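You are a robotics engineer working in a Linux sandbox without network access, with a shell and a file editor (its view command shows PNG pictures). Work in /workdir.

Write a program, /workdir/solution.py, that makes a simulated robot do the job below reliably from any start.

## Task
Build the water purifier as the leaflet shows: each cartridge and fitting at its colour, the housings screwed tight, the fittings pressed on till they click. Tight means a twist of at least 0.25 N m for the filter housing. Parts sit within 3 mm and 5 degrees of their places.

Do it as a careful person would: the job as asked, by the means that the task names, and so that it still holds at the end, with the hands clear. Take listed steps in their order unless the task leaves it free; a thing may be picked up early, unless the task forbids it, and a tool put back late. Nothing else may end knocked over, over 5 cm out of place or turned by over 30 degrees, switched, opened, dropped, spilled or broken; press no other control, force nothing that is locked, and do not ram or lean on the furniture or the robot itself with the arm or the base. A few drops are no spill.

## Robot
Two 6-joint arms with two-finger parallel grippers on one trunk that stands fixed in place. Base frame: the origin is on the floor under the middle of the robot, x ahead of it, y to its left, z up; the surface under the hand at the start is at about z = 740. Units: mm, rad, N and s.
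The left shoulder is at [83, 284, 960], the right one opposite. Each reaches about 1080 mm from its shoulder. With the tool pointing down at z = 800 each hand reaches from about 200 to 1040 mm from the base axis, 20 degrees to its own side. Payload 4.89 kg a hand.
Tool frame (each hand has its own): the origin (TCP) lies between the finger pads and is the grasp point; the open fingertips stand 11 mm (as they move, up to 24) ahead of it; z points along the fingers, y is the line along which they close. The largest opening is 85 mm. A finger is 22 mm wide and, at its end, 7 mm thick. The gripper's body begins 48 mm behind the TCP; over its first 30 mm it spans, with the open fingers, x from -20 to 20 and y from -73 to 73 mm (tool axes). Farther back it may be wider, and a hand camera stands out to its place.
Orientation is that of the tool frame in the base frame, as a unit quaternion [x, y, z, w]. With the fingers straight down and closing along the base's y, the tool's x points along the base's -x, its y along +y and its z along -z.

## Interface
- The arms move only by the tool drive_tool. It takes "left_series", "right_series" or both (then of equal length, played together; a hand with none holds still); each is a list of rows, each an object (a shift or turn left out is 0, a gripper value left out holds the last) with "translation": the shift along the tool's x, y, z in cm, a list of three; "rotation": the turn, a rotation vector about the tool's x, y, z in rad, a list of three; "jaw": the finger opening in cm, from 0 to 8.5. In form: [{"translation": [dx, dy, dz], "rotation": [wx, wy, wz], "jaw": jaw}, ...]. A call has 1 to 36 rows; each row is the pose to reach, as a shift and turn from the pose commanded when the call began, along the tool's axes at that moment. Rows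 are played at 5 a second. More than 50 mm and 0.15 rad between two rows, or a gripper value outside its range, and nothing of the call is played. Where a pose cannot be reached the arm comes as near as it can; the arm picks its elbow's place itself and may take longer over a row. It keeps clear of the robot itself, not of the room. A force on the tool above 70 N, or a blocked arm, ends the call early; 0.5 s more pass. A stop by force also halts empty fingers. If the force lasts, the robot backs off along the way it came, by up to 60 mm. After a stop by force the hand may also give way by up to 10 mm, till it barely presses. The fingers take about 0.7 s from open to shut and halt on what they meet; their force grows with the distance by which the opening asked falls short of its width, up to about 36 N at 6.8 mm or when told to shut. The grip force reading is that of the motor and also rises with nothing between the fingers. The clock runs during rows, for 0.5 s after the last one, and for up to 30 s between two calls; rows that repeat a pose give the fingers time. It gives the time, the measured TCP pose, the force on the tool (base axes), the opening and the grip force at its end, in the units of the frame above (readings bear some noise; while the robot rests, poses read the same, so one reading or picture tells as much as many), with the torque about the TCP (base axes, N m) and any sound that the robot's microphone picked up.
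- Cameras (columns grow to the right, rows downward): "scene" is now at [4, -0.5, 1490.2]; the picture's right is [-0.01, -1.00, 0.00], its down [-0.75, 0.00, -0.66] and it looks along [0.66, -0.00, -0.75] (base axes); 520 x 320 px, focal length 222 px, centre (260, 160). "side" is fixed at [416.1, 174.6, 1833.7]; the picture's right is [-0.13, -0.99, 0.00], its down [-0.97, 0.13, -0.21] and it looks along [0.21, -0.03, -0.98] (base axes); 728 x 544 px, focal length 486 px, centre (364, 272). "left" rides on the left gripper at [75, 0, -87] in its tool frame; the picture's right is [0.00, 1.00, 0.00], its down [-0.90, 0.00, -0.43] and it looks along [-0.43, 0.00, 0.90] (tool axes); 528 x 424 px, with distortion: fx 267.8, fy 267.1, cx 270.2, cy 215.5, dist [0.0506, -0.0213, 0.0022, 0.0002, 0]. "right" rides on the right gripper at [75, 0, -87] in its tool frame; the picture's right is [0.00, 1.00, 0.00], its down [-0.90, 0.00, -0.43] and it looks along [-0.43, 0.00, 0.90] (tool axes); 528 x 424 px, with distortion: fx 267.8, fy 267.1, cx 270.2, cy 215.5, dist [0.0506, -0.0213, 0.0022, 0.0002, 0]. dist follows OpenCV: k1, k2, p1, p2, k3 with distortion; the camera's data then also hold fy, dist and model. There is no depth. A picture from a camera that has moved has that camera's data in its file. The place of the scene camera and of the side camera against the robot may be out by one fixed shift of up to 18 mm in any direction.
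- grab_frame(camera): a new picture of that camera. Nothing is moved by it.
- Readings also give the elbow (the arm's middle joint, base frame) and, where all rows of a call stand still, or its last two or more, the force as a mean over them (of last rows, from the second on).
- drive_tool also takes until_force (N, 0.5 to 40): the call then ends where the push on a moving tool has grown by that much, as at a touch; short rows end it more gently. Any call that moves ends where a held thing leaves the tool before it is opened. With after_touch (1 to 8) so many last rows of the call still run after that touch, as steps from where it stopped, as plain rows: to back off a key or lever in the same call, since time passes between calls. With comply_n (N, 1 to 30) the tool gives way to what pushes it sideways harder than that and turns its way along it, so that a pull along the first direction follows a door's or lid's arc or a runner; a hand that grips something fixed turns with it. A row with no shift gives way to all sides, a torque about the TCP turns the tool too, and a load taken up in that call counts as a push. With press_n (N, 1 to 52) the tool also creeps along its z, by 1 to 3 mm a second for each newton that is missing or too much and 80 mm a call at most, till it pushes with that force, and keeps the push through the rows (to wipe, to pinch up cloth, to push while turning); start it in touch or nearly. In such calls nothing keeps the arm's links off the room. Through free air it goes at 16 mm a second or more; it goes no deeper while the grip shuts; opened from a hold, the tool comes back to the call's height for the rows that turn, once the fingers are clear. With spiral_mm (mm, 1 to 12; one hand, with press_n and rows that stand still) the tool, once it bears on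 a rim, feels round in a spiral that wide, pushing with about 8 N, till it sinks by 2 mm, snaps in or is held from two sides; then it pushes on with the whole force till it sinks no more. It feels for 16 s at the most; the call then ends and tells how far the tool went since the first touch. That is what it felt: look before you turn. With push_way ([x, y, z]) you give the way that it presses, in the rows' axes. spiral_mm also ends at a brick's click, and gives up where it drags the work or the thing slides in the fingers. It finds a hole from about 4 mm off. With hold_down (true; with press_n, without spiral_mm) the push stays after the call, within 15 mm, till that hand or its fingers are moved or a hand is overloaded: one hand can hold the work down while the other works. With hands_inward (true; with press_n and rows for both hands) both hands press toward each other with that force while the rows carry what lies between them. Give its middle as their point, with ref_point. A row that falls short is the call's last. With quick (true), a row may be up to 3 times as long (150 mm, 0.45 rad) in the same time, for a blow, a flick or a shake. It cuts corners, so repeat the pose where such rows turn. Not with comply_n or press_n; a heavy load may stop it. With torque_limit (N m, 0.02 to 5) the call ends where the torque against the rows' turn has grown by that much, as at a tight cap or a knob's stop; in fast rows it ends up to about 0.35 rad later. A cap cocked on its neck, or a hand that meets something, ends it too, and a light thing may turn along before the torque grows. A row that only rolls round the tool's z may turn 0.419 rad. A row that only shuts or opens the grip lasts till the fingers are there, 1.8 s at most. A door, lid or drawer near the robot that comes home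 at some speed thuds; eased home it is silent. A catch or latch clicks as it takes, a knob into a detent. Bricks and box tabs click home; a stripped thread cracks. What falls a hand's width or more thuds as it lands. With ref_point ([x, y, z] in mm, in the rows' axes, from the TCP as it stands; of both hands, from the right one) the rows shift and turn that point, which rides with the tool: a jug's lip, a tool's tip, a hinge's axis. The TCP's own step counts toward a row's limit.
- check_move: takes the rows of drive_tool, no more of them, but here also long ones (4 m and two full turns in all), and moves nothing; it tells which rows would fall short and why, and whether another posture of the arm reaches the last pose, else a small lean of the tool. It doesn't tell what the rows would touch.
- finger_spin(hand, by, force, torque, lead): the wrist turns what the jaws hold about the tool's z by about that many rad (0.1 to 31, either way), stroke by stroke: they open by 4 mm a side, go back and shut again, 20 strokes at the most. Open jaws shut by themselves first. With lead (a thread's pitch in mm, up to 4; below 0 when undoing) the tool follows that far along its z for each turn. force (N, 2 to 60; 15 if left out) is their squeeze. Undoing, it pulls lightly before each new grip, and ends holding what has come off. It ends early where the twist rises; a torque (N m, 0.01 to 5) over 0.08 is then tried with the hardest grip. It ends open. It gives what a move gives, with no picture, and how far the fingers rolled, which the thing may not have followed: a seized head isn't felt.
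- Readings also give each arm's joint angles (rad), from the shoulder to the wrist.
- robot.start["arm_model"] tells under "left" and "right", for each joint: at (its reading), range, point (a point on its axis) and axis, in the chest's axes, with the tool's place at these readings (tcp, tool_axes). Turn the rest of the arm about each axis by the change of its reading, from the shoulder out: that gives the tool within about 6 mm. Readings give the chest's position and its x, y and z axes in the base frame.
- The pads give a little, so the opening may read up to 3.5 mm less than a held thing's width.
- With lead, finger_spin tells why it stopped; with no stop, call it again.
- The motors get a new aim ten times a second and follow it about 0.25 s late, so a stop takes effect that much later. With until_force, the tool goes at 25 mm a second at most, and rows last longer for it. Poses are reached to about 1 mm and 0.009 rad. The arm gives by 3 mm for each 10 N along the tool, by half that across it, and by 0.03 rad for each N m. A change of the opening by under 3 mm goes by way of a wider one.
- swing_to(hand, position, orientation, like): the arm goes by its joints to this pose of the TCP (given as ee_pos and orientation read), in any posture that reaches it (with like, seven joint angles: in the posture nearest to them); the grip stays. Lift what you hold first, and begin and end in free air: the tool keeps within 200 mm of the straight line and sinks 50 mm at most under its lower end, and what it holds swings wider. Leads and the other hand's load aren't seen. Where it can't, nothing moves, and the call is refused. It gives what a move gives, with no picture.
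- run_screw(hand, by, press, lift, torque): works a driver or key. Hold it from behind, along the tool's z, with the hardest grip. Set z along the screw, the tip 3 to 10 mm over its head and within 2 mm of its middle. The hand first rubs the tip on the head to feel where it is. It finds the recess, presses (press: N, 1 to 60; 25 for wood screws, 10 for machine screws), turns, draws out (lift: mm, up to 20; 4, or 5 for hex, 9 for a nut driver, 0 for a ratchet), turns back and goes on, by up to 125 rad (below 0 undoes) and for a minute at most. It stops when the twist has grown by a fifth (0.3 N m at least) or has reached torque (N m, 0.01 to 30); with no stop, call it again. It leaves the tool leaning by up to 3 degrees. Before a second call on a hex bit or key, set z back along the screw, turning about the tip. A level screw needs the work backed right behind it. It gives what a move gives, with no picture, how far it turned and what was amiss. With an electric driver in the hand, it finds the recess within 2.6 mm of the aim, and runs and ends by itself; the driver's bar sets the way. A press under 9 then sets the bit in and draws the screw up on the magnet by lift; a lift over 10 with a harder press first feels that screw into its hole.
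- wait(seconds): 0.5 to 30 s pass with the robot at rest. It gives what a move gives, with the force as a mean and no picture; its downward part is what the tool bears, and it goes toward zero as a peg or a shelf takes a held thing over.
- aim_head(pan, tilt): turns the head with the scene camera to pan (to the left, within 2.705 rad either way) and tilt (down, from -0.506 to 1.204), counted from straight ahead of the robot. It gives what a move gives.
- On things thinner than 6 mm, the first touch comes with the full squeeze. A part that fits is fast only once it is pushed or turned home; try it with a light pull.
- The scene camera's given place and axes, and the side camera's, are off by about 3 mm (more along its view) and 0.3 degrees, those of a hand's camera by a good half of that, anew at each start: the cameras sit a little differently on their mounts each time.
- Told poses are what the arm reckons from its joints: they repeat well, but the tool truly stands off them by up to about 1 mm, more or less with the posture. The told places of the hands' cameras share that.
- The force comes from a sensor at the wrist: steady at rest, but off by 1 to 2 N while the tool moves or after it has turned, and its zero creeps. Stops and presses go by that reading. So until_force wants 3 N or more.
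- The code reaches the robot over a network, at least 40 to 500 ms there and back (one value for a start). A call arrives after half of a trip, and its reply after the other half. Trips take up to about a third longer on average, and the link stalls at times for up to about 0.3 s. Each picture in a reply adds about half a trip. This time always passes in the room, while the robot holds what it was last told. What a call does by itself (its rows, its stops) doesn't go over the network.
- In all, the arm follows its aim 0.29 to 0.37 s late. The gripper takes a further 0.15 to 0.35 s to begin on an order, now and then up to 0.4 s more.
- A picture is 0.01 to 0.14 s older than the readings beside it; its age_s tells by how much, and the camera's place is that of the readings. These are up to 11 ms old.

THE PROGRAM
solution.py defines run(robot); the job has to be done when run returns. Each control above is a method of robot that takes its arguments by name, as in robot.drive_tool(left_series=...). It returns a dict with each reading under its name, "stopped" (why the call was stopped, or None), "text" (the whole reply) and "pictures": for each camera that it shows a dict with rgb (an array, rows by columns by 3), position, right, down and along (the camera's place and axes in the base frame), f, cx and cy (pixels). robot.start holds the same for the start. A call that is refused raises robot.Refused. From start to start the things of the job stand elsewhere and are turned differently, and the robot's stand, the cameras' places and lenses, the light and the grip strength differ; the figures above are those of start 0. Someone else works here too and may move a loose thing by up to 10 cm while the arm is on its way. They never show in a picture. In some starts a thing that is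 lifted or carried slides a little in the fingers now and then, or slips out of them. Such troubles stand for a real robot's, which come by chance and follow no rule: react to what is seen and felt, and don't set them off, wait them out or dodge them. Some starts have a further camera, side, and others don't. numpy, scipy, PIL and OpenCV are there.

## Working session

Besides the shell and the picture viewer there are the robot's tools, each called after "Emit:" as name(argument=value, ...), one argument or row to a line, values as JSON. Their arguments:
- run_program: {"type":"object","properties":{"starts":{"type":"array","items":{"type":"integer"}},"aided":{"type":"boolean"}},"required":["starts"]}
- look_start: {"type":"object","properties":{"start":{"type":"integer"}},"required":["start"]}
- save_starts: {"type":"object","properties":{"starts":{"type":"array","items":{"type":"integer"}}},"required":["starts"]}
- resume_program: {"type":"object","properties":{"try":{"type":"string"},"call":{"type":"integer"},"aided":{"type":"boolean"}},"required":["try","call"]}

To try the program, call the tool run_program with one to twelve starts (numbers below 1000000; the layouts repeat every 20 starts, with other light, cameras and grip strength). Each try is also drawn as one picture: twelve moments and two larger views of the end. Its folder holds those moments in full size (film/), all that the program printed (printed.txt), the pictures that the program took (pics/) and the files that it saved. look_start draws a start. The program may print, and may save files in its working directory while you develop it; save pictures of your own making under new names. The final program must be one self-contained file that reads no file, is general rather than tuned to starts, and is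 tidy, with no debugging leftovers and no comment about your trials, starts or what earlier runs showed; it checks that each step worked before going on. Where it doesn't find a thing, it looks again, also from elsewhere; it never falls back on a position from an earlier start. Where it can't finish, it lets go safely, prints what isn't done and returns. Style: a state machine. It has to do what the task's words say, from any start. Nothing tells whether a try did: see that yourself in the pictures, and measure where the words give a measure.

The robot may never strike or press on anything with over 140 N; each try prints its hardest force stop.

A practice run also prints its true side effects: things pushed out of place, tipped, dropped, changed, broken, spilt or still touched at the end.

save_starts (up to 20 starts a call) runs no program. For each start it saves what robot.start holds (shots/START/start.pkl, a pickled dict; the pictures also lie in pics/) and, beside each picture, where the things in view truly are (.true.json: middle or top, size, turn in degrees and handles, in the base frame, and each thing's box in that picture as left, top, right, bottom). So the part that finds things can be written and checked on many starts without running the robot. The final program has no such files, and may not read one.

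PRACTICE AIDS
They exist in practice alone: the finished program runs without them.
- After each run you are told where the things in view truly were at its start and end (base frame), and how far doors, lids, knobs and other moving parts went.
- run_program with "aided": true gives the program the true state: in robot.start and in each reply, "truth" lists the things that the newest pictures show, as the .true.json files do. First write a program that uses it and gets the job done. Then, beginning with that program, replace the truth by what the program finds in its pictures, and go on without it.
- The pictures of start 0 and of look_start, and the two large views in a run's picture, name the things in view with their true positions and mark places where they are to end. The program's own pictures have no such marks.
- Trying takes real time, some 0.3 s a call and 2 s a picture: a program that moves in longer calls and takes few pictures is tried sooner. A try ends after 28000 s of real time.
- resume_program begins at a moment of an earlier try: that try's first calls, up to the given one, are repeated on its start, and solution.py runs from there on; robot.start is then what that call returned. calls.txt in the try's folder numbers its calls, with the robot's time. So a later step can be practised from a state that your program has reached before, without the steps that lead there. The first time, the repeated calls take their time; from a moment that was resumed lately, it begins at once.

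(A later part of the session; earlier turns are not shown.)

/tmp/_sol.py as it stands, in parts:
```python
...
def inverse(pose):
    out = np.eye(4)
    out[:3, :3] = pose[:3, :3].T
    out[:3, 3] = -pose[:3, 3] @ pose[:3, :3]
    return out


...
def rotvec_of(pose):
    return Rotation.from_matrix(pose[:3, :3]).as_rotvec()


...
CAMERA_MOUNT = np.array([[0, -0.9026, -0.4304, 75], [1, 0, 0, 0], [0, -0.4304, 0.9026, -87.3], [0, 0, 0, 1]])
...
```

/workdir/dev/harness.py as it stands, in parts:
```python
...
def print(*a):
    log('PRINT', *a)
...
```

Emit:
run_program(
  starts=[0,21,22,25],
  aided=true,
)

```text
start 0: the program ran to its end; ended at 356 s after 203 calls; force stops 0; side effects: none; picture: runs/011_start0/film.png
truly, at the start (base frame, mm): purifier base middle [670.0, 44.0, 768.0], turned -96.0 degrees; sealing ring middle [583.0, 430.0, 754.0], turned -90.0 degrees; sediment cartridge middle [678.0, -341.0, 789.0], turned -142.0 degrees; top bung middle [492.0, 265.0, 750.0], turned -3.0 degrees; sealing ring middle [583.0, 340.0, 754.0], turned -90.0 degrees; carbon cartridge middle [702.0, -194.0, 789.0], turned -66.0 degrees; top bung middle [528.0, 37.0, 750.0], turned -106.0 degrees; sealing ring middle [583.0, 250.0, 754.0], turned -90.0 degrees; membrane cartridge middle [810.0, -284.0, 789.0], turned 77.0 degrees; top bung middle [821.0, 55.0, 750.0], turned 159.0 degrees; filter housing middle [746.0, 429.0, 801.0], turned 162.0 degrees; filter housing middle [894.0, 392.0, 797.0], turned -177.0 degrees; filter housing middle [763.0, 315.0, 801.0], turned 135.0 degrees; inlet elbow middle [568.0, -206.0, 760.0], turned -131.0 degrees; pressure gauge middle [940.0, -232.0, 754.0], turned 48.0 degrees; tap knob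 middle [552.0, -56.0, 753.0], turned 41.0 degrees
truly, at the end (base frame, mm): purifier base middle [670.0, 45.0, 768.0], turned -96.0 degrees; sealing ring middle [700.0, 42.0, 773.0], turned -126.0 degrees; sediment cartridge middle [761.0, 168.0, 789.0], turned -37.0 degrees; top bung middle [699.0, 41.0, 874.0], turned -24.0 degrees; sealing ring middle [708.0, 125.0, 773.0], turned -112.0 degrees; carbon cartridge middle [699.0, 41.0, 829.0], turned -42.0 degrees; top bung middle [829.0, 226.0, 766.0], turned -58.0 degrees; sealing ring middle [691.0, -41.0, 773.0], turned -111.0 degrees; membrane cartridge middle [691.0, -42.0, 829.0], turned 100.0 degrees; top bung middle [691.0, -42.0, 874.0], turned 155.0 degrees; filter housing middle [746.0, 429.0, 801.0], turned 162.0 degrees; filter housing middle [815.0, 214.0, 780.0], turned 130.0 degrees; filter housing middle [763.0, 315.0, 801.0], turned 135.0 degrees; inlet elbow middle [568.0, -206.0, 760.0], turned -131.0 degrees; pressure gauge middle [940.0, -232.0, 754.0], turned 48.0 degrees; tap knob middle [552.0, -56.0, 753.0], turned 41.0 degrees
END t=355.5 left=['filter housing', 'filter housing', 'filter housing', 'tap knob', 'pressure gauge', 'spout', 'inlet elbow']

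start 21: the program ran to its end; ended at 419 s after 240 calls; force stops 0; side effects: none; picture: runs/011_start21/film.png
truly, at the start (base frame, mm): purifier base middle [633.0, 41.0, 768.0], turned -100.0 degrees; sealing ring middle [533.0, 430.0, 754.0], turned -90.0 degrees; sediment cartridge middle [708.0, -460.0, 785.0], turned 165.0 degrees; top bung middle [737.0, 211.0, 754.0], turned 31.0 degrees; sealing ring middle [533.0, 340.0, 754.0], turned -90.0 degrees; carbon cartridge middle [692.0, -182.0, 789.0], turned 29.0 degrees; top bung middle [483.0, 154.0, 750.0], turned -90.0 degrees; sealing ring middle [533.0, 250.0, 754.0], turned -90.0 degrees; membrane cartridge middle [766.0, -262.0, 789.0], turned -56.0 degrees; top bung middle [632.0, 569.0, 750.0], turned 48.0 degrees; filter housing middle [867.0, 474.0, 797.0], turned -161.0 degrees; filter housing middle [696.0, 393.0, 801.0], turned 38.0 degrees; filter housing middle [752.0, 287.0, 801.0], turned 33.0 degrees; inlet elbow middle [470.0, -258.0, 756.0], turned 154.0 degrees; pressure gauge middle [590.0, -227.0, 758.0], turned -118.0 degrees; tap knob middle [487.0, -53.0, 753.0], turned -145.0 degrees
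truly, at the end (base frame, mm): purifier base middle [634.0, 42.0, 768.0], turned -101.0 degrees; sealing ring middle [664.0, 37.0, 773.0], turned -131.0 degrees; sediment cartridge middle [679.0, 120.0, 829.0], turned -146.0 degrees; top bung middle [481.0, -87.0, 752.0], turned 71.0 degrees; sealing ring middle [679.0, 120.0, 773.0], turned -116.0 degrees; carbon cartridge middle [782.0, -33.0, 764.0], turned -170.0 degrees; top bung middle [679.0, 119.0, 874.0], turned -101.0 degrees; sealing ring middle [648.0, -46.0, 773.0], turned -116.0 degrees; membrane cartridge middle [648.0, -45.0, 829.0], turned -42.0 degrees; top bung middle [793.0, -88.0, 757.0], turned 10.0 degrees; filter housing middle [867.0, 474.0, 797.0], turned -161.0 degrees; filter housing middle [679.0, 119.0, 832.0], turned -81.0 degrees; filter housing middle [783.0, -46.0, 769.0], turned -169.0 degrees; inlet elbow middle [470.0, -258.0, 756.0], turned 154.0 degrees; pressure gauge middle [590.0, -227.0, 758.0], turned -118.0 degrees; tap knob middle [487.0, -53.0, 753.0], turned -145.0 degrees
END t=418.9 left=['filter housing', 'filter housing', 'tap knob', 'pressure gauge', 'spout', 'inlet elbow']

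start 22: the program ran to its end; ended at 428 s after 222 calls; force stops 0; side effects: none; picture: runs/011_start22/film.png
truly, at the start (base frame, mm): purifier base middle [763.0, -160.0, 768.0], turned -90.0 degrees; sealing ring middle [633.0, 230.0, 754.0], turned -90.0 degrees; sediment cartridge middle [818.0, -533.0, 789.0], turned 89.0 degrees; top bung middle [587.0, 316.0, 750.0], turned 65.0 degrees; sealing ring middle [633.0, 140.0, 754.0], turned -90.0 degrees; carbon cartridge middle [766.0, -372.0, 789.0], turned -164.0 degrees; top bung middle [899.0, -22.0, 750.0], turned 171.0 degrees; sealing ring middle [633.0, 50.0, 754.0], turned -90.0 degrees; membrane cartridge middle [1008.0, -433.0, 785.0], turned 122.0 degrees; top bung middle [666.0, -217.0, 750.0], turned 124.0 degrees; filter housing middle [775.0, 312.0, 797.0], turned 27.0 degrees; filter housing middle [809.0, 151.0, 801.0], turned 15.0 degrees; filter housing middle [795.0, 41.0, 801.0], turned -53.0 degrees; inlet elbow middle [645.0, -421.0, 760.0], turned 149.0 degrees; pressure gauge middle [582.0, -136.0, 754.0], turned -59.0 degrees; tap knob middle [562.0, -360.0, 753.0], turned 51.0 degrees
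truly, at the end (base frame, mm): purifier base middle [762.0, -92.0, 775.0], turned -71.0 degrees; sealing ring middle [816.0, -162.0, 775.0], turned -101.0 degrees; sediment cartridge middle [765.0, -7.0, 839.0], turned 148.0 degrees; top bung middle [934.0, -229.0, 750.0], turned -79.0 degrees; sealing ring middle [790.0, -84.0, 780.0], turned -101.0 degrees; carbon cartridge middle [779.0, -152.0, 800.0], turned 160.0 degrees; top bung middle [800.0, -263.0, 750.0], turned 126.0 degrees; sealing ring middle [763.0, -4.0, 784.0], turned -85.0 degrees; membrane cartridge middle [818.0, -166.0, 831.0], turned 161.0 degrees; top bung middle [765.0, -10.0, 884.0], turned -165.0 degrees; filter housing middle [897.0, -38.0, 769.0], turned 130.0 degrees; filter housing middle [809.0, 151.0, 801.0], turned 15.0 degrees; filter housing middle [765.0, -7.0, 851.0], turned -55.0 degrees; inlet elbow middle [645.0, -421.0, 760.0], turned 149.0 degrees; pressure gauge middle [582.0, -136.0, 754.0], turned -59.0 degrees; tap knob middle [562.0, -360.0, 753.0], turned 51.0 degrees
END t=427.8 left=['filter housing', 'filter housing', 'filter housing', 'tap knob', 'pressure gauge', 'spout', 'inlet elbow']

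start 25: the program ran to its end; ended at 436 s after 236 calls; force stops 0; side effects: none; picture: runs/011_start25/film.png
truly, at the start (base frame, mm): purifier base middle [566.0, -45.0, 768.0], turned 0.0 degrees; sealing ring middle [483.0, 380.0, 754.0], turned -90.0 degrees; sediment cartridge middle [536.0, -408.0, 789.0], turned -101.0 degrees; top bung middle [401.0, 239.0, 750.0], turned -29.0 degrees; sealing ring middle [483.0, 290.0, 754.0], turned -90.0 degrees; carbon cartridge middle [568.0, -231.0, 789.0], turned -108.0 degrees; top bung middle [398.0, 313.0, 750.0], turned -145.0 degrees; sealing ring middle [483.0, 200.0, 754.0], turned -90.0 degrees; membrane cartridge middle [644.0, -277.0, 789.0], turned 51.0 degrees; top bung middle [569.0, 88.0, 750.0], turned 107.0 degrees; filter housing middle [791.0, 371.0, 797.0], turned -148.0 degrees; filter housing middle [662.0, 318.0, 801.0], turned 144.0 degrees; filter housing middle [659.0, 193.0, 801.0], turned -34.0 degrees; inlet elbow middle [677.0, -211.0, 760.0], turned 47.0 degrees; pressure gauge middle [759.0, -413.0, 755.0], turned -85.0 degrees; tap knob middle [421.0, -328.0, 757.0], turned -57.0 degrees
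truly, at the end (base frame, mm): purifier base middle [563.0, -44.0, 768.0], turned 0.0 degrees; sealing ring middle [646.0, -14.0, 773.0], turned -135.0 degrees; sediment cartridge middle [478.0, -15.0, 829.0], turned -58.0 degrees; top bung middle [563.0, -15.0, 874.0], turned -32.0 degrees; sealing ring middle [562.0, -14.0, 773.0], turned -122.0 degrees; carbon cartridge middle [563.0, -14.0, 829.0], turned -93.0 degrees; top bung middle [618.0, 85.0, 750.0], turned 180.0 degrees; sealing ring middle [478.0, -15.0, 773.0], turned -104.0 degrees; membrane cartridge middle [646.0, -13.0, 829.0], turned 81.0 degrees; top bung middle [479.0, -15.0, 874.0], turned 100.0 degrees; filter housing middle [791.0, 371.0, 797.0], turned -148.0 degrees; filter housing middle [478.0, -14.0, 832.0], turned 102.0 degrees; filter housing middle [562.0, -14.0, 841.0], turned -51.0 degrees; inlet elbow middle [677.0, -211.0, 760.0], turned 47.0 degrees; pressure gauge middle [759.0, -413.0, 755.0], turned -85.0 degrees; tap knob middle [421.0, -328.0, 757.0], turned -57.0 degrees
END t=435.9 left=['filter housing', 'filter housing', 'tap knob', 'pressure gauge', 'spout', 'inlet elbow']
```

```bash
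cd /workdir; sed -n 14,110p runs/011_start0/log.txt | cut -c1-200
```

```text
      fit base v8 w3 d[-3.3 -1.1  0. ] r[ 0.   0.  -0.1] q0.86
      fit pressure gauge v1 w2 d[0.4 0.5 0. ] r[0. 0. 0.] q0.88
     base [668.   42.6 769.5] ERR[-2.  -1.4  1.5] tilt 0/0 yaw -96.1/-96.0
     leaflet [959.8  81.2 871. ] 
     tray [ 683.5 -262.1  747. ] 
     tray [682.2 339.3 747. ] 
     filter housing [891.6 389.8 797.6] ERR[-2.4 -2.2  0.6] tilt 0/0
     filter housing [744.4 426.8 801.6] ERR[-1.6 -2.2  0.6] tilt 0/0
     filter housing [761.1 313.5 801.6] ERR[-1.9 -1.5  0.6] tilt 0/0
     sediment cartridge [ 676.1 -341.9  789.3] ERR[-1.9 -0.9  0.3] tilt 0/0
     carbon cartridge [ 700.4 -195.4  789.3] ERR[-1.6 -1.4  0.3] tilt 0/0
     membrane cartridge [ 808.  -285.2  789.3] ERR[-2.  -1.2  0.3] tilt 0/0
     tap knob [550.1 -57.7 753.8] ERR[-1.9 -1.7  0.8] tilt 0/0
     top bung [491.  263.8 750.2] ERR[-1.  -1.2  0.2] tilt 0/0
     top bung [526.3  36.1 750.2] ERR[-1.7 -0.9  0.2] tilt 0/0
     top bung [818.6  53.2 750.2] ERR[-2.4 -1.8  0.2] tilt 0/0
     pressure gauge [ 937.8 -233.6  754.9] ERR[-2.2 -1.6  0.9] tilt 0/0 yaw 41.0/48.0
     inlet elbow [ 566.2 -207.   760.4] ERR[-1.8 -1.   0.4] tilt 0/0 yaw -132.1/-131.0
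     sealing ring [581.4 248.9 754.5] ERR[-1.6 -1.1  0.5] tilt 0/0
     sealing ring [581.7 428.5 754.5] ERR[-1.3 -1.5  0.5] tilt 0/0
     sealing ring [581.5 338.7 754.5] ERR[-1.5 -1.3  0.5] tilt 0/0
     spout [ 671.4 -291.4  809.5] 
    mount [ 0.7 -0.1 -0.8] [ 2.2 -2.   2.6]
    mount [-1.5 -0.1  2.7] [2.6 1.  1. ]
CHOOSE [sealing ring] call 12
    plan left sealing ring at [581.5 338.7 754.5] cost 3.5 w59 lean 0/0 mount [706.9 123.4 772. ] cpu 0.4
AIM [sealing ring] call 12
  13 t29 r 8  p[ 450.3 -449.8 1100.5] r-0.42 F[0.5 0.5 0.7] Tz0.0 w85.2 g0  
  14 t32 l 8  p[582.2 338.8 920.1] r0.41 F[ 0.6 -1.3 -0.2] Tz0.03 w85.2 g0  
  15 t33 l 1 jaw71  p[582.2 338.8 920.1] r0.41 F[ 0.8 -1.2  0. ] Tz0.03 w71.2 g0  
  16 pic left
      fit sealing ring v1 w2 d[0.9 1.2 0. ] r[0. 0. 0.] q0.78
  17 t35 l 4  p[582.1 338.7 797.3] r0.42 F[ 0.1 -1.1  0.6] Tz0.03 w71.2 g0  
  18 pic left
      fit sealing ring v2 w2 d[0.4 0.2 0. ] r[0. 0. 0.] q0.77
      fit sealing ring v2 w5 d[-0.3 -0.1  0.8] r[-0.9  0.8  0. ] q0.78
    => ERR[-0.2 -0.   0.5] tilt 0/0 | base 
GRASP [sealing ring] call 18
  19 t38 l 12 {'until_force': 6} p[583.6 340.2 770.7] r0.42 F[ 0.  -0.3 -0.1] Tz0.01 w71.2 g0  
  20 t40 l 1 jaw49  p[583.6 340.5 771.5] r0.41 F[0.2 1.7 2. ] Tz-0.05 w58.3 g29  
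  21 t42 l 4  p[582.9 340.3 806.3] r0.42 F[-0.2 -0.1 -1.1] Tz-0.01 w58.3 g29  
    => ERR[-0.   0.2  0.3] tilt 0/2 | base 
CARRY [sealing ring] call 21
  22 t44 l 9  p[707.  123.  836.1] r0.40 F[-0.6  1.3 -0.9] Tz-0.02 w58.3 g29  
  23 pic left
      fit base v1 w3 d[1.7 0.9 0. ] r[ 0.   0.  -0.1] q0.85
    => ERR[1.1 0.  0.1] tilt 0/1 | base ERR[-0.4 -0.6  1.5] tilt 0/0 yaw -96.2/-96.0
ALIGN [sealing ring] call 23
  24 t46 l 2  p[708.6 124.3 816.2] r0.40 F[-0.2  0.7 -0.5] Tz0.0 w58.3 g29  
  25 pic left
      fit base v1 w3 d[0.  0.1 0. ] r[0.  0.  0.1] q0.85
      fit sealing ring v1 w1 d[-0.1 -0.   0. ] r[0. 0. 0.] q0.84
      fit sealing ring v1 w3 d[-0.8 -0.1  1.4] r[-0.3  2.   0. ] q0.88
    => ERR[0.4 0.3 0.2] tilt 0/1 | base ERR[-0.3 -0.5  1.5] tilt 0/0 yaw -96.1/-96.0
INSERT [sealing ring] call 25
  26 t50 l 14 {'until_force': 6} p[708.6 124.1 791.5] r0.39 F[ 0.6 -0.7  1. ] Tz-0.01 w58.3 g29 STOP row 14 (left hand): the force on the tool changed by as much as was asked; the commanded p 
  27 t51 l 1 jaw71  p[708.6 124.1 791.5] r0.39 F[ 0.1 -0.5  0.3] Tz-0.01 w71.2 g0  
  28 t52 l 3  p[708.3 124.2 818.2] r0.39 F[ 0.6 -0.5 -0.7] Tz-0.01 w71.5 g0  
    => ERR[ 0.6 -0.   2.5] tilt 0/0 | base 
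VERIFY [sealing ring] call 28
  29 pic left
      fit base v1 w3 d[ 0.1 -0.2  0. ] r[0. 0. 0.] q0.82
      fit sealing ring v1 w1 d[0.  0.  0.2] r[0. 0. 0.] q0.72
PRINT sealing ring mounted
    => ERR[0.7 0.1 0.8] tilt 0/0 | base ERR[-0.3 -0.7  1.5] tilt 0/0 yaw -96.1/-96.0
CHOOSE [sealing ring] call 29
    plan left sealing ring at [581.7 428.5 754.5] cost 3.5 w59 lean 0/0 mount [699.8  40.1 772. ] cpu 0.3
AIM [sealing ring] call 29
  30 t56 l 11  p[582.3 428.4 920.5] r0.51 F[ 0.6 -1.5 -0.2] Tz0.03 w71.2 g0  
  31 pic left
      fit sealing ring v1 w2 d[1.2 1.  0. ] r[0. 0. 0.] q0.76
  32 t58 l 4  p[582.8 429.5 798. ] r0.52 F[ 0.7 -1.4  0.4] Tz0.03 w71.2 g0  
  33 pic left
      fit sealing ring v2 w2 d[0.  0.4 0. ] r[0. 0. 0.] q0.74
      fit sealing ring v2 w5 d[-0.2 -0.2  0.6] r[-0.1  0.6  0. ] q0.74
    => ERR[-0.1 -0.1  0.5] tilt 0/0 | base 
GRASP [sealing ring] call 33
  34 t62 l 12 {'until_force': 6} p[583.  430.2 770.2] r0.50 F[0.5 0.2 0.2] Tz-0.01 w71.2 g0  
  35 t63 l 1 jaw49  p[582.7 430.1 772.3] r0.51 F[-1.1 -0.3  5.6] Tz-0.01 w58.8 g31  
  36 t64 l 4  p[583.8 430.2 805.2] r0.51 F[ 0.4 -0.1 -0.6] Tz-0.02 w58.8 g30  
    => ERR[0.8 0.2 2.2] tilt 0/0 | base 
CARRY [sealing ring] call 36
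  37 t68 l 15  p[698.9  39.8 837.8] r0.50 F[-0.3  1.5 -0.1] Tz-0.03 w58.8 g30  
  38 pic left
      fit base v1 w3 d[0.1 0.2 0. ] r[0. 0. 0.] q0.83
    => ERR[-0.2 -0.3  1.8] tilt 0/0 | base ERR[-0.1 -0.5  1.5] tilt 0/0 yaw -96.1/-96.0
ALIGN [sealing ring] call 38
  39 t70 l 2  p[700.1  41.  815.1] r0.52 F[-0.7  1.8 -0.2] Tz-0.03 w58.8 g30  
  40 pic left
      fit base v1 w3 d[0.3 0.6 0. ] r[0. 0. 0.] q0.82
      fit sealing ring v1 w1 d[-0.9 -0.2 -0. ] r[0. 0. 0.] q0.67
      fit sealing ring v1 w3 d[ 0.5  0.1 -1.2] r[-0.2  1.   0. ] q0.94
    => ERR[-0.3  0.   0.9] tilt 1/0 | base ERR[0.2 0.2 1.5] tilt 0/0 yaw -96.1/-96.0
INSERT [sealing ring] call 40
  41 t74 l 13 {'until_force': 6} p[699.9  40.9 791.6] r0.51 F[ 0.1 -0.8  1.4] Tz0.0 w58.8 g30 STOP row 13 (left hand): the force on the tool changed by as much as was asked; the commanded p 
  42 t75 l 1 jaw71  p[699.9  40.9 791.7] r0.51 F[ 0.  -0.6  0.5] Tz0.0 w70.8 g0  
  43 t76 l 3  p[699.8  40.6 818.3] r0.51 F[ 0.3 -0.5 -0.4] Tz-0.01 w70.8 g0  
```

```bash
cd /workdir; awk '/CHOOSE \[filter/{f=1} f' runs/011_start0/log.txt | head -64 | cut -c1-230; tail -1 runs/011_start0/log.txt
```

```text
CHOOSE [filter housing] call 155
    plan left filter housing at [891.6 389.8 797.6] cost 0.4 w58 lean 0/4 mount [708.5 125.4 783.2] cpu 0.3
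AIM [filter housing] call 155
  156 t264 l 12  p[890.9 390.5 936.6] r-0.65 F[ 0.1 -2.1 -0.4] Tz0.02 w35.5 g0  
  157 t265 l 1 jaw70  p[890.9 390.5 936.5] r-0.65 F[ 0.2 -1.2 -0.2] Tz0.02 w70.3 g0  
  158 pic left
      fit filter housing v1 w2 d[1.1 2.3 0. ] r[0. 0. 0.] q0.63
  159 t267 l 2  p[892.4 392.6 897.1] r-0.65 F[-0.5 -1.  -0.4] Tz0.02 w70.3 g0  
  160 pic left
      fit filter housing v2 w2 d[0.  0.1 0. ] r[0. 0. 0.] q0.63
      fit filter housing v2 w5 d[ 0.1 -0.2 -0.8] r[0.1 0.6 0. ] q0.65
    => ERR[-1.4  0.3  0.6] tilt 0/0 | base 
GRASP [filter housing] call 160
  161 t272 l 22 {'until_force': 6} p[892.6 391.4 846.6] r-0.65 F[0.6 0.2 0.5] Tz-0.01 w70.3 g0  
  162 t274 l 1 jaw48  p[892.7 391.5 846.5] r-0.65 F[0.5 0.9 0.5] Tz0.0 w57.1 g29  
  163 t276 l 4  p[892.7 391.6 881.4] r-0.65 F[ 0.8  0.2 -0.9] Tz-0.02 w57.1 g28  
    => ERR[-0.   0.8  0.4] tilt 0/0 | base 
CARRY [filter housing] call 163
  164 t280 l 16  p[ 710.   125.9 1010.7] r-0.65 F[-0.1  0.5 -0.2] Tz-0.01 w57.1 g30  
  165 pic left
      fit base v1 w3 d[-1.3 -0.9  0. ] r[ 0.   0.  -0.1] q0.93
    => ERR[-0.3  0.8 -0.3] tilt 0/1 | base ERR[-1.8 -0.3  1.3] tilt 7/0 yaw -96.2/-96.0
ALIGN [filter housing] call 165
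  166 t281 l 2  p[ 707.2  124.9 1001.2] r-0.65 F[ 0.6  0.7 -0.4] Tz-0.02 w57.1 g29  
  167 pic left
      fit base v1 w3 d[0.5 0.  0. ] r[0.  0.  0.1] q0.93
      fit filter housing v1 w1 d[-0.  0. -0.] r[0. 0. 0.] q0.60
      fit filter housing v1 w3 d[ 0.2 -0.2 -0.7] r[0.2 0.1 0. ] q0.64
    => ERR[0.3 0.9 0.2] tilt 0/0 | base ERR[-1.3 -0.3  0.8] tilt 12/0 yaw -96.1/-96.0
INSERT [filter housing] call 167
  168 t288 l 31 {'until_force': 6} p[708.4 124.7 890.1] r-0.66 F[-1.2 -0.1  0.5] Tz0.03 w57.1 g29 STOP row 31 (left hand): the force on the tool changed by as much as was asked; the commanded p 
  169 t295 l 6 {'press_n': 12, 'spiral_mm': 4} p[708.4 124.7 890.1] r-0.67 F[-0.6 -0.9  1.4] Tz0.04 w57.1 g29 STOP row 6 (left hand): it sank and bears again, or is held from two sides; the commanded pose  the left tool went since
PRINT insert: the filter housing did not go home
RECOVER [filter housing] call 169
  170 t296 l 5  p[708.7 125.  920.3] r-0.67 F[-0.6 -1.1 -2. ] Tz-0.01 w57.1 g29  
    => ERR[-0.1  0.   0.3] tilt 0/0 | base 
CARRY [filter housing] call 170
  171 t298 l 3  p[ 708.   125.8 1004.4] r-0.66 F[-0.2 -0.3 -1.8] Tz-0.01 w57.1 g29  
  172 pic left
      fit base v1 w3 d[-0.2  0.6  0. ] r[0.  0.  0.1] q0.88
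    => ERR[-0.1  0.7  0.4] tilt 0/0 | base ERR[-1.6 -0.7 -0.5] tilt 21/0 yaw -96.0/-96.0
ALIGN [filter housing] call 172
  173 t300 l 2  p[709.2 127.3 992.2] r-0.65 F[-0.1 -0.9 -1. ] Tz0.0 w57.1 g28  
  174 pic left
      fit base v1 w3 d[ 1.  -1.6  0. ] r[ 0.   0.  -0.5] q0.65
      fit filter housing v1 w1 d[-0.1  0.1 -0. ] r[0. 0. 0.] q0.59
      fit filter housing v1 w3 d[ 0.2 -0.2 -0.9] r[ 0.3  0.2 -0. ] q0.65
    => ERR[0.2 0.3 0.2] tilt 0/0 | base ERR[-0.5 -2.3 -4. ] tilt 36/0 yaw -96.2/-96.0
INSERT [filter housing] call 174
  175 t302 l 33 {'until_force': 6} p[712.1 129.4 980.4] r-0.67 F[0.  1.1 0.5] Tz-0.01 w57.1 g29 STOP row 7 (left hand): the force on the tool changed by as much as was asked; the commanded po 
  176 t319 l 6 {'press_n': 12, 'spiral_mm': 4} p[712.9 130.3 980.3] r-0.67 F[-0.3  0.   6.2] Tz0.02 w57.1 g29  the left tool went since the first touch: [0.0, 1.0, -0.1]
PRINT insert: the filter housing did not go home
RECOVER [filter housing] call 176
  177 t321 l 5  p[ 712.7  130.5 1006.5] r-0.67 F[ 0.2  0.5 -1.9] Tz0.0 w57.1 g29  
    => ERR[ 0.5 -0.1  0.5] tilt 0/1 | base 
CARRY [filter housing] call 177
  178 t322 l 2  p[713.7 130.  979.5] r-0.68 F[-0.3  1.6 10.1] Tz-0.02 w57.1 g29  
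PRINT carry: the arm fell short of its aim
RECOVER [filter housing] call 178
  179 t324 l 5  p[ 712.9  129.8 1004.7] r-0.67 F[ 0.1  0.8 -2. ] Tz0.0 w57.1 g29  
PRINT recover: the arm fell short of its aim
RECOVER [filter housing] call 179
  180 t326 l 5  p[ 713.   129.8 1034.2] r-0.67 F[-0.1  1.  -1.5] Tz-0.01 w57.1 g29  
    => ERR[0.8 0.7 0.2] tilt 0/1 | base 
END t=355.5 real=614 left=['filter housing', 'filter housing', 'filter housing', 'tap knob', 'pressure gauge', 'spout', 'inlet elbow']
```

```bash
cd /workdir; for s in 0 21 22 25; do echo == $s; grep -A2 "^GRASP" runs/011_start$s/log.txt | grep jaw | awk '{printf "%s %s %s; ", $5, $(NF-1), $NF}'; echo; grep mount\ \\[ runs/011_start$s/log.txt | grep -v plan; grep PRINT runs/011_start$s/log.txt | uniq -c | head -8| cut -c1-200; tail -1 runs/011_start$s/log.txt | cut -c1-40; done; cd dev; python -c "
from lib import *
c=pickle.load(open('cal0.pkl','rb'))
for h in c: print(h,c[h][0][:3,3]-CAMERA_MOUNT[:3,3],np.degrees(rotvec_of(inverse(CAMERA_MOUNT)@c[h][0]))*10,c[h][1][:3,3])"
```

```text
== 0
jaw49 w58.3 g29; jaw49 w58.8 g31; jaw49 w58.8 g32; jaw29 w40.0 g34; jaw29 w38.4 g32; jaw29 w38.4 g31; jaw14 w23.6 g32; jaw14 w23.6 g31; jaw14 w23.6 g32; jaw48 w57.1 g29; 
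    mount [ 0.7 -0.1 -0.8] [ 2.2 -2.   2.6]
    mount [-1.5 -0.1  2.7] [2.6 1.  1. ]
      3 PRINT sealing ring mounted
      1 PRINT sediment cartridge mounted
      1 PRINT carbon cartridge mounted
      1 PRINT membrane cartridge mounted
      3 PRINT top bung mounted
      2 PRINT insert: the filter housing did not go home
      1 PRINT carry: the arm fell short of its aim
      1 PRINT recover: the arm fell short of its aim
END t=355.5 real=614 left=['filter housi
== 21
jaw49 w58.3 g18; jaw49 w58.3 g20; jaw49 w58.9 g20; jaw29 w39.1 g20; jaw29 w40.0 g22; jaw29 w39.1 g21; jaw14 w23.9 g21; jaw14 w23.6 g19; jaw14 w23.9 g20; jaw48 w57.7 g20; jaw48 w58.0 g20; 
    mount [-0.4 -0.8 -0.2] [ 1.1  1.  -1.1]
    mount [ 1.4 -0.1 -4.9] [ 1.2 -0.1 -0.2]
      3 PRINT sealing ring mounted
      1 PRINT sediment cartridge mounted
      1 PRINT carbon cartridge mounted
      1 PRINT membrane cartridge mounted
      3 PRINT top bung mounted
      1 PRINT filter housing mounted
      1 PRINT insert: the filter housing did not go home
     11 PRINT carry: the base is not where it was
END t=418.9 real=719 left=['filter housi
== 22
jaw49 w58.9 g19; jaw49 w58.9 g20; jaw49 w58.3 g19; jaw29 w38.4 g18; jaw29 w38.4 g18; jaw29 w40.0 g22; jaw14 w23.9 g20; jaw14 w23.9 g20; jaw14 w23.6 g20; jaw48 w57.7 g20; jaw48 w57.4 g18; 
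    mount [1.3 2.  0.2] [1.7 1.2 1.6]
    mount [ 0.4  0.1 -3. ] [-1.2 -2.3 -0.3]
      3 PRINT sealing ring mounted
      1 PRINT sediment cartridge mounted
      1 PRINT carbon cartridge mounted
      1 PRINT membrane cartridge mounted
      3 PRINT top bung mounted
      1 PRINT insert: the filter housing did not go home
      2 PRINT recover: the arm fell short of its aim
      1 PRINT carry: stopped in row 2 (right hand): the held thing left the tool; the commanded pose is now the measured one
END t=427.8 real=701 left=['filter housi
== 25
jaw49 w58.4 g33; jaw49 w58.7 g34; jaw49 w58.4 g34; jaw29 w39.3 g36; jaw29 w39.3 g36; jaw29 w38.0 g32; jaw14 w23.8 g37; jaw14 w23.8 g36; jaw14 w23.8 g36; jaw48 w57.1 g33; jaw48 w57.8 g35; 
    mount [ 1.9  0.1 -4.3] [ 0.6 -0.9  0.8]
    mount [-2.1  1.3  1.4] [-0.2  0.4 -1.2]
      3 PRINT sealing ring mounted
      1 PRINT sediment cartridge mounted
      1 PRINT carbon cartridge mounted
      1 PRINT membrane cartridge mounted
      3 PRINT top bung mounted
      1 PRINT filter housing mounted
     12 PRINT carry: the base is not where it was
      2 PRINT not done: filter housing
END t=435.9 real=707 left=['filter housi
left [ 0.96 -0.49 -0.86] [ 1.25 -0.16  2.44] [670.02  43.88 739.71]
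right [-1.2  -0.33  2.9 ] [0.99 1.96 0.47] [669.84  43.57 740.08]
```

```bash
cd /workdir; for s in 21 25; do awk '/^INSERT \[filter/{f=1} f' runs/011_start$s/log.txt | head -31 | cut -c1-200; done
```

```text
INSERT [filter housing] call 166
  167 t292 l 32 {'until_force': 6} p[679.4 119.3 890.3] r-0.96 F[0.4 0.  0.3] Tz0.0 w57.7 g20 STOP row 32 (left hand): the force on the tool changed by as much as was asked; the commanded p 
    => ERR[0.3 1.1 0.3] tilt 0/0 | base 
SCREW [filter housing] call 167
  168 t293 l 1 jaw53  p[679.4 119.3 890.3] r-0.96 F[0.2 0.2 0.3] Tz0.0 w57.7 g11  
  169 t295 l 6 {'torque_limit': 0.35} p[677.9 119.3 889.7] r-2.90 F[-3.8 -0.7 -0.7] Tz-0.06 w57.4 g11  
  170 t297 l 1 jaw70  p[678.6 119.5 889.7] r-2.90 F[-2.1  0.2 -1.1] Tz-0.06 w71.3 g0  heard: thud
  171 t301 l 16  p[678.5 119.6 889.2] r2.90 F[ 6.1 -0.2  1.1] Tz0.22 w71.3 g0  
  172 t303 l 1 jaw53  p[678.2 119.  889.4] r2.90 F[ 3.2 -3.   1.3] Tz0.24 w58.0 g11  
  173 t307 l 16 {'torque_limit': 0.35} p[678.  119.5 886.8] r-2.90 F[-11.6  -0.4  -2.1] Tz-0.24 w58.0 g11  
  174 t308 l 1 jaw70  p[679.  119.7 886.9] r-2.90 F[-8.2  0.6 -2.1] Tz-0.28 w70.4 g0  
  175 t312 l 16  p[678.6 119.6 886.6] r2.90 F[ 0.2 -0.4 -0.3] Tz0.01 w70.4 g0  
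  176 t314 l 1 jaw53  p[678.4 118.9 887. ] r2.90 F[-2.8 -3.3  0.5] Tz0.02 w58.0 g10  
  177 t318 l 16 {'torque_limit': 0.35} p[678.1 119.5 884.2] r-2.90 F[-12.2  -0.3  -2.3] Tz-0.23 w58.0 g10  
  178 t319 l 1 jaw70  p[679.  119.6 884. ] r-2.90 F[-8.5  0.8 -2.4] Tz-0.27 w70.7 g0  
  179 t323 l 16  p[678.8 119.6 884. ] r2.90 F[-0.1  0.  -0.3] Tz-0.01 w70.7 g0  
  180 t324 l 1 jaw53  p[678.5 119.1 884.4] r2.90 F[ 0.2 -4.  -0.3] Tz-0.01 w57.4 g11  
  181 t328 l 16 {'torque_limit': 0.35} p[677.4 119.5 881.7] r-2.90 F[-14.7  -0.2  -0.5] Tz-0.22 w56.7 g10  
  182 t331 l 1 jaw70  p[677.4 119.5 881.7] r-2.90 F[-8.3  0.4 -1.2] Tz-0.27 w70.7 g0  
  183 t335 l 16  p[678.7 119.4 881.4] r2.90 F[ 0.  -0.4  0.3] Tz0.0 w70.7 g0  
  184 t336 l 1 jaw53  p[678.5 119.  881.4] r2.90 F[ 0.  -3.3  0.4] Tz0.0 w57.7 g11  
  185 t338 l 16 {'torque_limit': 0.35} p[679.2 119.5 880.4] r1.15 F[-2.8  0.9 -0.7] Tz-0.32 w58.0 g8 STOP row 6 (left hand): the held thing left the tool; the commanded pose is now the measured on 
  186 t339 l 1  p[679.5 119.9 880.6] r1.13 F[-1.7  0.9 -0.7] Tz0.2 w58.0 g13  
  187 t340 l 1  p[679.  119.2 880.5] r1.09 F[-2.9  0.2 -0.6] Tz0.08 w57.7 g12  
  188 t341 l 1  p[679.3 119.5 880.6] r1.05 F[-2.   0.3 -0.7] Tz0.09 w57.4 g11  
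  189 t343 l 1 jaw70  p[679.3 119.5 880.6] r1.04 F[-2.2  0.4 -0.5] Tz-0.09 w70.1 g0  
  190 t345 l 5  p[678.7 119.7 931.2] r1.04 F[-2.8  0.3 -1.4] Tz-0.09 w70.1 g0  
    => ERR[ 0.  -0.3 -0.4] tilt 0/0 | base ERR[-0.7 -0.9  1.5] tilt 0/0 yaw -99.8/-101.0
VERIFY [filter housing] call 190
  191 pic left
      fit base v1 w3 d[1.1 0.2 0. ] r[ 0.   0.  -1.5] q0.72
INSERT [filter housing] call 170
  171 t323 l 32 {'until_force': 6} p[480.  -14.1 890.1] r0.06 F[0.6 0.5 0.7] Tz-0.01 w57.1 g33 STOP row 32 (left hand): the force on the tool changed by as much as was asked; the commanded p heard: th
    => ERR[-0.1 -0.   0.1] tilt 0/0 | base 
SCREW [filter housing] call 171
  172 t325 l 1 jaw53  p[480.  -14.1 890. ] r0.06 F[ 3.6 -0.8 -0.1] Tz-0.03 w57.1 g25  
  173 t328 l 8 {'torque_limit': 0.35} p[480.2 -14.2 888.7] r-2.89 F[6.7 2.6 0.5] Tz0.02 w57.1 g24  
  174 t329 l 1 jaw70  p[479.3 -14.2 888.8] r-2.90 F[3.7 3.6 0.7] Tz-0.01 w71.0 g0  
  175 t334 l 16  p[479.2 -14.2 889. ] r2.90 F[-5.7 -6.  -1.3] Tz-0.02 w71.0 g0  
  176 t335 l 1 jaw53  p[479.7 -13.9 889.3] r2.90 F[-5.5 -2.7 -1.1] Tz-0.02 w57.1 g23  
  177 t339 l 16 {'torque_limit': 0.35} p[479.6 -13.8 886.6] r-2.90 F[10.5 12.4  5.5] Tz0.07 w57.1 g23  
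  178 t341 l 1 jaw70  p[479.6 -13.8 886.6] r-2.91 F[10.2  9.6  2.2] Tz0.03 w70.0 g0  
  179 t345 l 16  p[479.3 -14.5 885.9] r2.91 F[ 0.6 -0.4 -0.8] Tz0.0 w70.0 g0  
  180 t348 l 1 jaw53  p[479.8 -14.1 886.2] r2.91 F[ 4.   2.5 -0.5] Tz-0.02 w57.8 g23  
  181 t352 l 16 {'torque_limit': 0.35} p[479.8 -14.2 883.9] r-2.90 F[12.4 10.8  6. ] Tz0.04 w57.8 g24  
  182 t353 l 1 jaw70  p[479.  -14.6 883.6] r-2.90 F[ 9.4 10.2  2.8] Tz0.01 w70.3 g0  
  183 t358 l 16  p[479.  -14.7 883.6] r2.90 F[-0.3  0.5  0.7] Tz0.02 w70.3 g0  
  184 t360 l 1 jaw53  p[479.9 -14.  883.9] r2.90 F[1.3 3.6 2.2] Tz-0.01 w58.1 g24  
  185 t363 l 16 {'torque_limit': 0.35} p[478.8 -14.4 881.6] r-1.81 F[ 7.3 11.5  5.3] Tz-0.46 w57.1 g23 STOP row 15 (left hand): the torque grew by the amount asked; the commanded pose is now the mea 
  186 t364 l 1  p[479.5 -13.9 881.8] r-1.77 F[9.5 8.6 2.8] Tz0.73 w57.1 g21  
  187 t366 l 1  p[479.6 -13.8 881.7] r-1.80 F[10.1  9.4  2.5] Tz0.87 w57.1 g22  
  188 t367 l 1  p[480.  -13.6 881.7] r-1.84 F[10.3 11.3  3.5] Tz0.75 w57.8 g23  
  189 t368 l 1 jaw70  p[479.9 -13.6 881.6] r-1.86 F[10.3  9.8  3. ] Tz0.0 w70.0 g0  
  190 t370 l 5  p[479.7 -13.5 932.1] r-1.86 F[10.   9.6  2.3] Tz-0.02 w70.0 g0  
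    => ERR[2.3 0.6 0.7] tilt 0/0 | base ERR[ 3.6 -0.4  1.5] tilt 0/0 yaw 0.4/0.0
VERIFY [filter housing] call 190
  191 pic left
      fit base v1 w3 d[-4.3  1.4  0. ] r[ 0.   0.  -0.5] q0.60
      fit filter housing v1 w1 d[ 0.   0.  -2.6] r[0. 0. 0.] q0.14
PRINT filter housing mounted
    => ERR[-8.4  2.1  0.6] tilt 0/0 | base ERR[-0.7  1.   1.5] tilt 0/0 yaw -0.1/0.0
CHOOSE [filter housing] call 191
```

```bash
cd /workdir/dev; cat > rec.py <<'E'
import pickle,glob,sys,numpy as np
def records(run):
    f=open(glob.glob(f'/workdir/runs/{run}')[0]+'/rec.pkl','rb'); out=[]
    while True:
        try: out.append(pickle.load(f))
        except EOFError: return out
def changes(run,upto=9999):
    """things that moved while no hand was near"""
    prev=None
    for r in records(run):
        o=r['reply']; T=o.get('truth')
        if r['n']>upto: break
        if r['name']=='grab_frame' or not T or not prev or len(T)!=len(prev): prev=T; continue
        for a,b in zip(prev,T):
            d=np.linalg.norm(np.subtract(a['centre'],b['centre']))
            near=min(np.linalg.norm(np.subtract(o[h+'_ee_pos'],b['centre'])) for h in ('left','right'))
            if d>4 and near>60: print(r['n'],o['t'],a['name'],a['centre'],'->',b['centre'],'tilt',a['tilt'],b['tilt'],'L',o['left_ee_pos'],'R',o['right_ee_pos'],[l for l in o['text'].split('\n') if 'heard' in l],o['stopped'])
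        prev=T
if __name__=='__main__':
    for a in sys.argv[1:]: print(a); changes(a)
E
python -c "
from rec import *
for s,n in ((0,172),(21,200),(22,185),(25,200)): print(s); changes(f'011_start{s}',n)"
```

```text
0
21
169 295.3 top bung [649.0, -47.0, 874.0] -> [618.0, -79.0, 803.0] tilt 0 109 L [677.9, 119.3, 889.7] R [448.8, -449.2, 1100.4] [] None
170 296.7 top bung [618.0, -79.0, 803.0] -> [481.0, -87.0, 752.0] tilt 109 90 L [678.6, 119.5, 889.7] R [448.9, -449.1, 1100.4] ['heard: thud'] None
22
168 331.6 sealing ring [793.0, -160.0, 773.0] -> [790.0, -157.0, 774.0] tilt 0 0 L [429.6, 329.9, 1099.5] R [788.2, -72.4, 888.6] [] None
168 331.6 sealing ring [793.0, -75.0, 773.0] -> [788.0, -73.0, 774.0] tilt 0 0 L [429.6, 329.9, 1099.5] R [788.2, -72.4, 888.6] [] None
169 333.5 purifier base [761.0, -158.0, 769.0] -> [762.0, -147.0, 781.0] tilt 0 6 L [430.4, 329.7, 1099.3] R [790.9, -73.5, 910.8] ['heard: thud'] None
169 333.5 sealing ring [793.0, -241.0, 774.0] -> [794.0, -230.0, 777.0] tilt 0 6 L [430.4, 329.7, 1099.3] R [790.9, -73.5, 910.8] ['heard: thud'] None
169 333.5 sediment cartridge [789.0, -73.0, 829.0] -> [792.0, -69.0, 850.0] tilt 0 6 L [430.4, 329.7, 1099.3] R [790.9, -73.5, 910.8] ['heard: thud'] None
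169 333.5 top bung [792.0, -157.0, 874.0] -> [794.0, -157.0, 886.0] tilt 0 6 L [430.4, 329.7, 1099.3] R [790.9, -73.5, 910.8] ['heard: thud'] None
169 333.5 sealing ring [790.0, -157.0, 774.0] -> [792.0, -147.0, 786.0] tilt 0 6 L [430.4, 329.7, 1099.3] R [790.9, -73.5, 910.8] ['heard: thud'] None
169 333.5 carbon cartridge [792.0, -157.0, 829.0] -> [794.0, -152.0, 841.0] tilt 0 6 L [430.4, 329.7, 1099.3] R [790.9, -73.5, 910.8] ['heard: thud'] None
169 333.5 top bung [794.0, -241.0, 874.0] -> [809.0, -294.0, 751.0] tilt 0 48 L [430.4, 329.7, 1099.3] R [790.9, -73.5, 910.8] ['heard: thud'] None
169 333.5 sealing ring [788.0, -73.0, 774.0] -> [791.0, -63.0, 794.0] tilt 0 6 L [430.4, 329.7, 1099.3] R [790.9, -73.5, 910.8] ['heard: thud'] None
169 333.5 membrane cartridge [794.0, -241.0, 829.0] -> [794.0, -237.0, 832.0] tilt 0 6 L [430.4, 329.7, 1099.3] R [790.9, -73.5, 910.8] ['heard: thud'] None
170 335.5 purifier base [762.0, -147.0, 781.0] -> [765.0, -125.0, 800.0] tilt 6 16 L [430.3, 329.7, 1099.2] R [791.2, -72.7, 945.4] [] None
170 335.5 sealing ring [794.0, -230.0, 777.0] -> [799.0, -206.0, 782.0] tilt 6 16 L [430.3, 329.7, 1099.2] R [791.2, -72.7, 945.4] [] None
170 335.5 sediment cartridge [792.0, -69.0, 850.0] -> [792.0, -59.0, 881.0] tilt 6 16 L [430.3, 329.7, 1099.2] R [791.2, -72.7, 945.4] [] None
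170 335.5 top bung [794.0, -157.0, 886.0] -> [798.0, -153.0, 902.0] tilt 6 16 L [430.3, 329.7, 1099.2] R [791.2, -72.7, 945.4] [] None
170 335.5 sealing ring [792.0, -147.0, 786.0] -> [795.0, -125.0, 805.0] tilt 6 16 L [430.3, 329.7, 1099.2] R [791.2, -72.7, 945.4] [] None
170 335.5 carbon cartridge [794.0, -152.0, 841.0] -> [797.0, -140.0, 858.0] tilt 6 16 L [430.3, 329.7, 1099.2] R [791.2, -72.7, 945.4] [] None
170 335.5 top bung [809.0, -294.0, 751.0] -> [824.0, -282.0, 750.0] tilt 48 57 L [430.3, 329.7, 1099.2] R [791.2, -72.7, 945.4] [] None
170 335.5 sealing ring [791.0, -63.0, 794.0] -> [791.0, -44.0, 828.0] tilt 6 16 L [430.3, 329.7, 1099.2] R [791.2, -72.7, 945.4] [] None
170 335.5 membrane cartridge [794.0, -237.0, 832.0] -> [800.0, -222.0, 835.0] tilt 6 16 L [430.3, 329.7, 1099.2] R [791.2, -72.7, 945.4] [] None
171 337.4 purifier base [765.0, -125.0, 800.0] -> [769.0, -110.0, 814.0] tilt 16 23 L [430.4, 329.7, 1099.2] R [791.2, -72.8, 974.9] [] None
171 337.4 sealing ring [799.0, -206.0, 782.0] -> [812.0, -183.0, 786.0] tilt 16 23 L [430.4, 329.7, 1099.2] R [791.2, -72.8, 974.9] [] None
171 337.4 sediment cartridge [792.0, -59.0, 881.0] -> [789.0, -53.0, 902.0] tilt 16 23 L [430.4, 329.7, 1099.2] R [791.2, -72.8, 974.9] [] None
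171 337.4 top bung [798.0, -153.0, 902.0] -> [806.0, -147.0, 911.0] tilt 16 23 L [430.4, 329.7, 1099.2] R [791.2, -72.8, 974.9] [] None
171 337.4 sealing ring [795.0, -125.0, 805.0] -> [798.0, -107.0, 819.0] tilt 16 23 L [430.4, 329.7, 1099.2] R [791.2, -72.8, 974.9] [] None
171 337.4 carbon cartridge [797.0, -140.0, 858.0] -> [803.0, -129.0, 870.0] tilt 16 23 L [430.4, 329.7, 1099.2] R [791.2, -72.8, 974.9] [] None
171 337.4 sealing ring [791.0, -44.0, 828.0] -> [785.0, -31.0, 852.0] tilt 16 23 L [430.4, 329.7, 1099.2] R [791.2, -72.8, 974.9] [] None
171 337.4 membrane cartridge [800.0, -222.0, 835.0] -> [816.0, -205.0, 837.0] tilt 16 23 L [430.4, 329.7, 1099.2] R [791.2, -72.8, 974.9] [] None
171 337.4 filter housing [792.0, -63.0, 893.0] -> [790.0, -57.0, 913.0] tilt 16 23 L [430.4, 329.7, 1099.2] R [791.2, -72.8, 974.9] [] None
172 338.9 purifier base [769.0, -110.0, 814.0] -> [762.0, -92.0, 775.0] tilt 23 3 L [429.8, 329.8, 1099.4] R [793.5, -75.1, 1007.7] ['heard: thud'] stopped in row 2 (right hand): the held thing left the tool; the commanded pose is now the measured one
172 338.9 sealing ring [812.0, -183.0, 786.0] -> [816.0, -162.0, 775.0] tilt 23 3 L [429.8, 329.8, 1099.4] R [793.5, -75.1, 1007.7] ['heard: thud'] stopped in row 2 (right hand): the held thing left the tool; the commanded pose is now the measured one
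172 338.9 sediment cartridge [789.0, -53.0, 902.0] -> [764.0, -7.0, 840.0] tilt 23 3 L [429.8, 329.8, 1099.4] R [793.5, -75.1, 1007.7] ['heard: thud'] stopped in row 2 (right hand): the held thing left the tool; the commanded pose is now the measured one
172 338.9 top bung [806.0, -147.0, 911.0] -> [855.0, -273.0, 755.0] tilt 23 38 L [429.8, 329.8, 1099.4] R [793.5, -75.1, 1007.7] ['heard: thud'] stopped in row 2 (right hand): the held thing left the tool; the commanded pose is now the measured one
172 338.9 sealing ring [798.0, -107.0, 819.0] -> [790.0, -84.0, 780.0] tilt 23 3 L [429.8, 329.8, 1099.4] R [793.5, -75.1, 1007.7] ['heard: thud'] stopped in row 2 (right hand): the held thing left the tool; the commanded pose is now the measured one
172 338.9 carbon cartridge [803.0, -129.0, 870.0] -> [781.0, -144.0, 801.0] tilt 23 101 L [429.8, 329.8, 1099.4] R [793.5, -75.1, 1007.7] ['heard: thud'] stopped in row 2 (right hand): the held thing left the tool; the commanded pose is now the measured one
172 338.9 sealing ring [785.0, -31.0, 852.0] -> [763.0, -4.0, 784.0] tilt 23 3 L [429.8, 329.8, 1099.4] R [793.5, -75.1, 1007.7] ['heard: thud'] stopped in row 2 (right hand): the held thing left the tool; the commanded pose is now the measured one
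172 338.9 membrane cartridge [816.0, -205.0, 837.0] -> [817.0, -165.0, 831.0] tilt 23 2 L [429.8, 329.8, 1099.4] R [793.5, -75.1, 1007.7] ['heard: thud'] stopped in row 2 (right hand): the held thing left the tool; the commanded pose is now the measured one
172 338.9 top bung [792.0, -71.0, 943.0] -> [765.0, -10.0, 885.0] tilt 23 4 L [429.8, 329.8, 1099.4] R [793.5, -75.1, 1007.7] ['heard: thud'] stopped in row 2 (right hand): the held thing left the tool; the commanded pose is now the measured one
172 338.9 filter housing [790.0, -57.0, 913.0] -> [765.0, -7.0, 851.0] tilt 23 3 L [429.8, 329.8, 1099.4] R [793.5, -75.1, 1007.7] ['heard: thud'] stopped in row 2 (right hand): the held thing left the tool; the commanded pose is now the measured one
173 340.8 top bung [855.0, -273.0, 755.0] -> [934.0, -229.0, 750.0] tilt 38 56 L [430.0, 329.8, 1099.4] R [793.0, -74.5, 1047.4] [] None
173 340.8 top bung [822.0, -285.0, 751.0] -> [800.0, -263.0, 750.0] tilt 70 56 L [430.0, 329.8, 1099.4] R [793.0, -74.5, 1047.4] [] None
25
171 323.4 top bung [651.0, -15.0, 874.0] -> [616.0, 11.0, 787.0] tilt 0 115 L [480.0, -14.1, 890.1] R [449.5, -450.1, 1099.2] ['heard: thud'] stopped in row 32 (left hand): the force on the tool changed by as much as was asked; the commanded pose now lies on the row's line, as far along as the tool got
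171 323.4 membrane cartridge [650.0, -15.0, 829.0] -> [647.0, -11.0, 829.0] tilt 0 0 L [480.0, -14.1, 890.1] R [449.5, -450.1, 1099.2] ['heard: thud'] stopped in row 32 (left hand): the force on the tool changed by as much as was asked; the commanded pose now lies on the row's line, as far along as the tool got
172 325.2 top bung [616.0, 11.0, 787.0] -> [618.0, 85.0, 750.0] tilt 115 180 L [480.0, -14.1, 890.0] R [449.6, -450.1, 1099.1] [] None
```

```bash
cd /workdir; ls runs/011_start25/film; grep -n "^  16[0-9] \|^  17[01] " runs/011_start25/log.txt | cut -c1-170; python -c "
import cv2,numpy as np
ims=[cv2.imread(f'runs/011_start25/pics/{n}_left.png')[::-1,::-1] for n in (168,170,191)]
cv2.imwrite('pics/a.png',np.hstack(ims))"
```

```text
00_0s.png
01_34s.png
02_51s.png
03_76s.png
04_105s.png
05_133s.png
06_160s.png
07_208s.png
08_245s.png
09_307s.png
10_360s.png
11_436s.png
403:  160 t299 l 1 jaw70  p[661.3 317.7 940. ] r-0.05 F[-1.2 -1.4 -0.5] Tz-0.02 w70.3 g0  
404:  161 pic left
406:  162 t301 l 2  p[662.6 317.7 900.8] r-0.05 F[-1.2 -2.1  0.3] Tz0.0 w70.3 g0  
407:  163 pic left
412:  164 t307 l 22 {'until_force': 6} p[662.5 318.1 850.6] r-0.05 F[ 0.1 -0.3  0.1] Tz0.0 w70.3 g0  
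413:  165 t308 l 1 jaw48  p[662.4 318.3 850.7] r-0.05 F[-0.6  0.7  0.7] Tz0.01 w57.1 g33  
414:  166 t310 l 4  p[662.1 317.9 885.3] r-0.05 F[-0.1  0.5 -1.8] Tz-0.03 w57.1 g33  
417:  167 t314 l 14  p[ 480.3  -13.6 1011.6] r0.05 F[ 1.4  2.6 -1.4] Tz-0.01 w57.1 g33  
418:  168 pic left
422:  169 t316 l 2  p[ 480.6  -15.5 1003.1] r0.07 F[ 0.9  2.2 -0.9] Tz0.0 w57.1 g33  
423:  170 pic left
429:  171 t323 l 32 {'until_force': 6} p[480.  -14.1 890.1] r0.06 F[0.6 0.5 0.7] Tz-0.01 w57.1 g33 STOP row 32 (left hand): the force on the tool changed by as much as wa[ WARN:0@0.017] global loadsave.cpp:275 findDecoder imread_('runs/011_start25/pics/170_left.png'): can't open/read file: check file path/integrity
Traceback (most recent call last):
  File "<string>", line 3, in <module>
    ims=[cv2.imread(f'runs/011_start25/pics/{n}_left.png')[::-1,::-1] for n in (168,170,191)]
         ~~~~~~~~~~~~~~~~~~~~~~~~~~~~~~~~~~~~~~~~~~~~~~~~~^^^^^^^^^^^
TypeError: 'NoneType' object is not subscriptable
```

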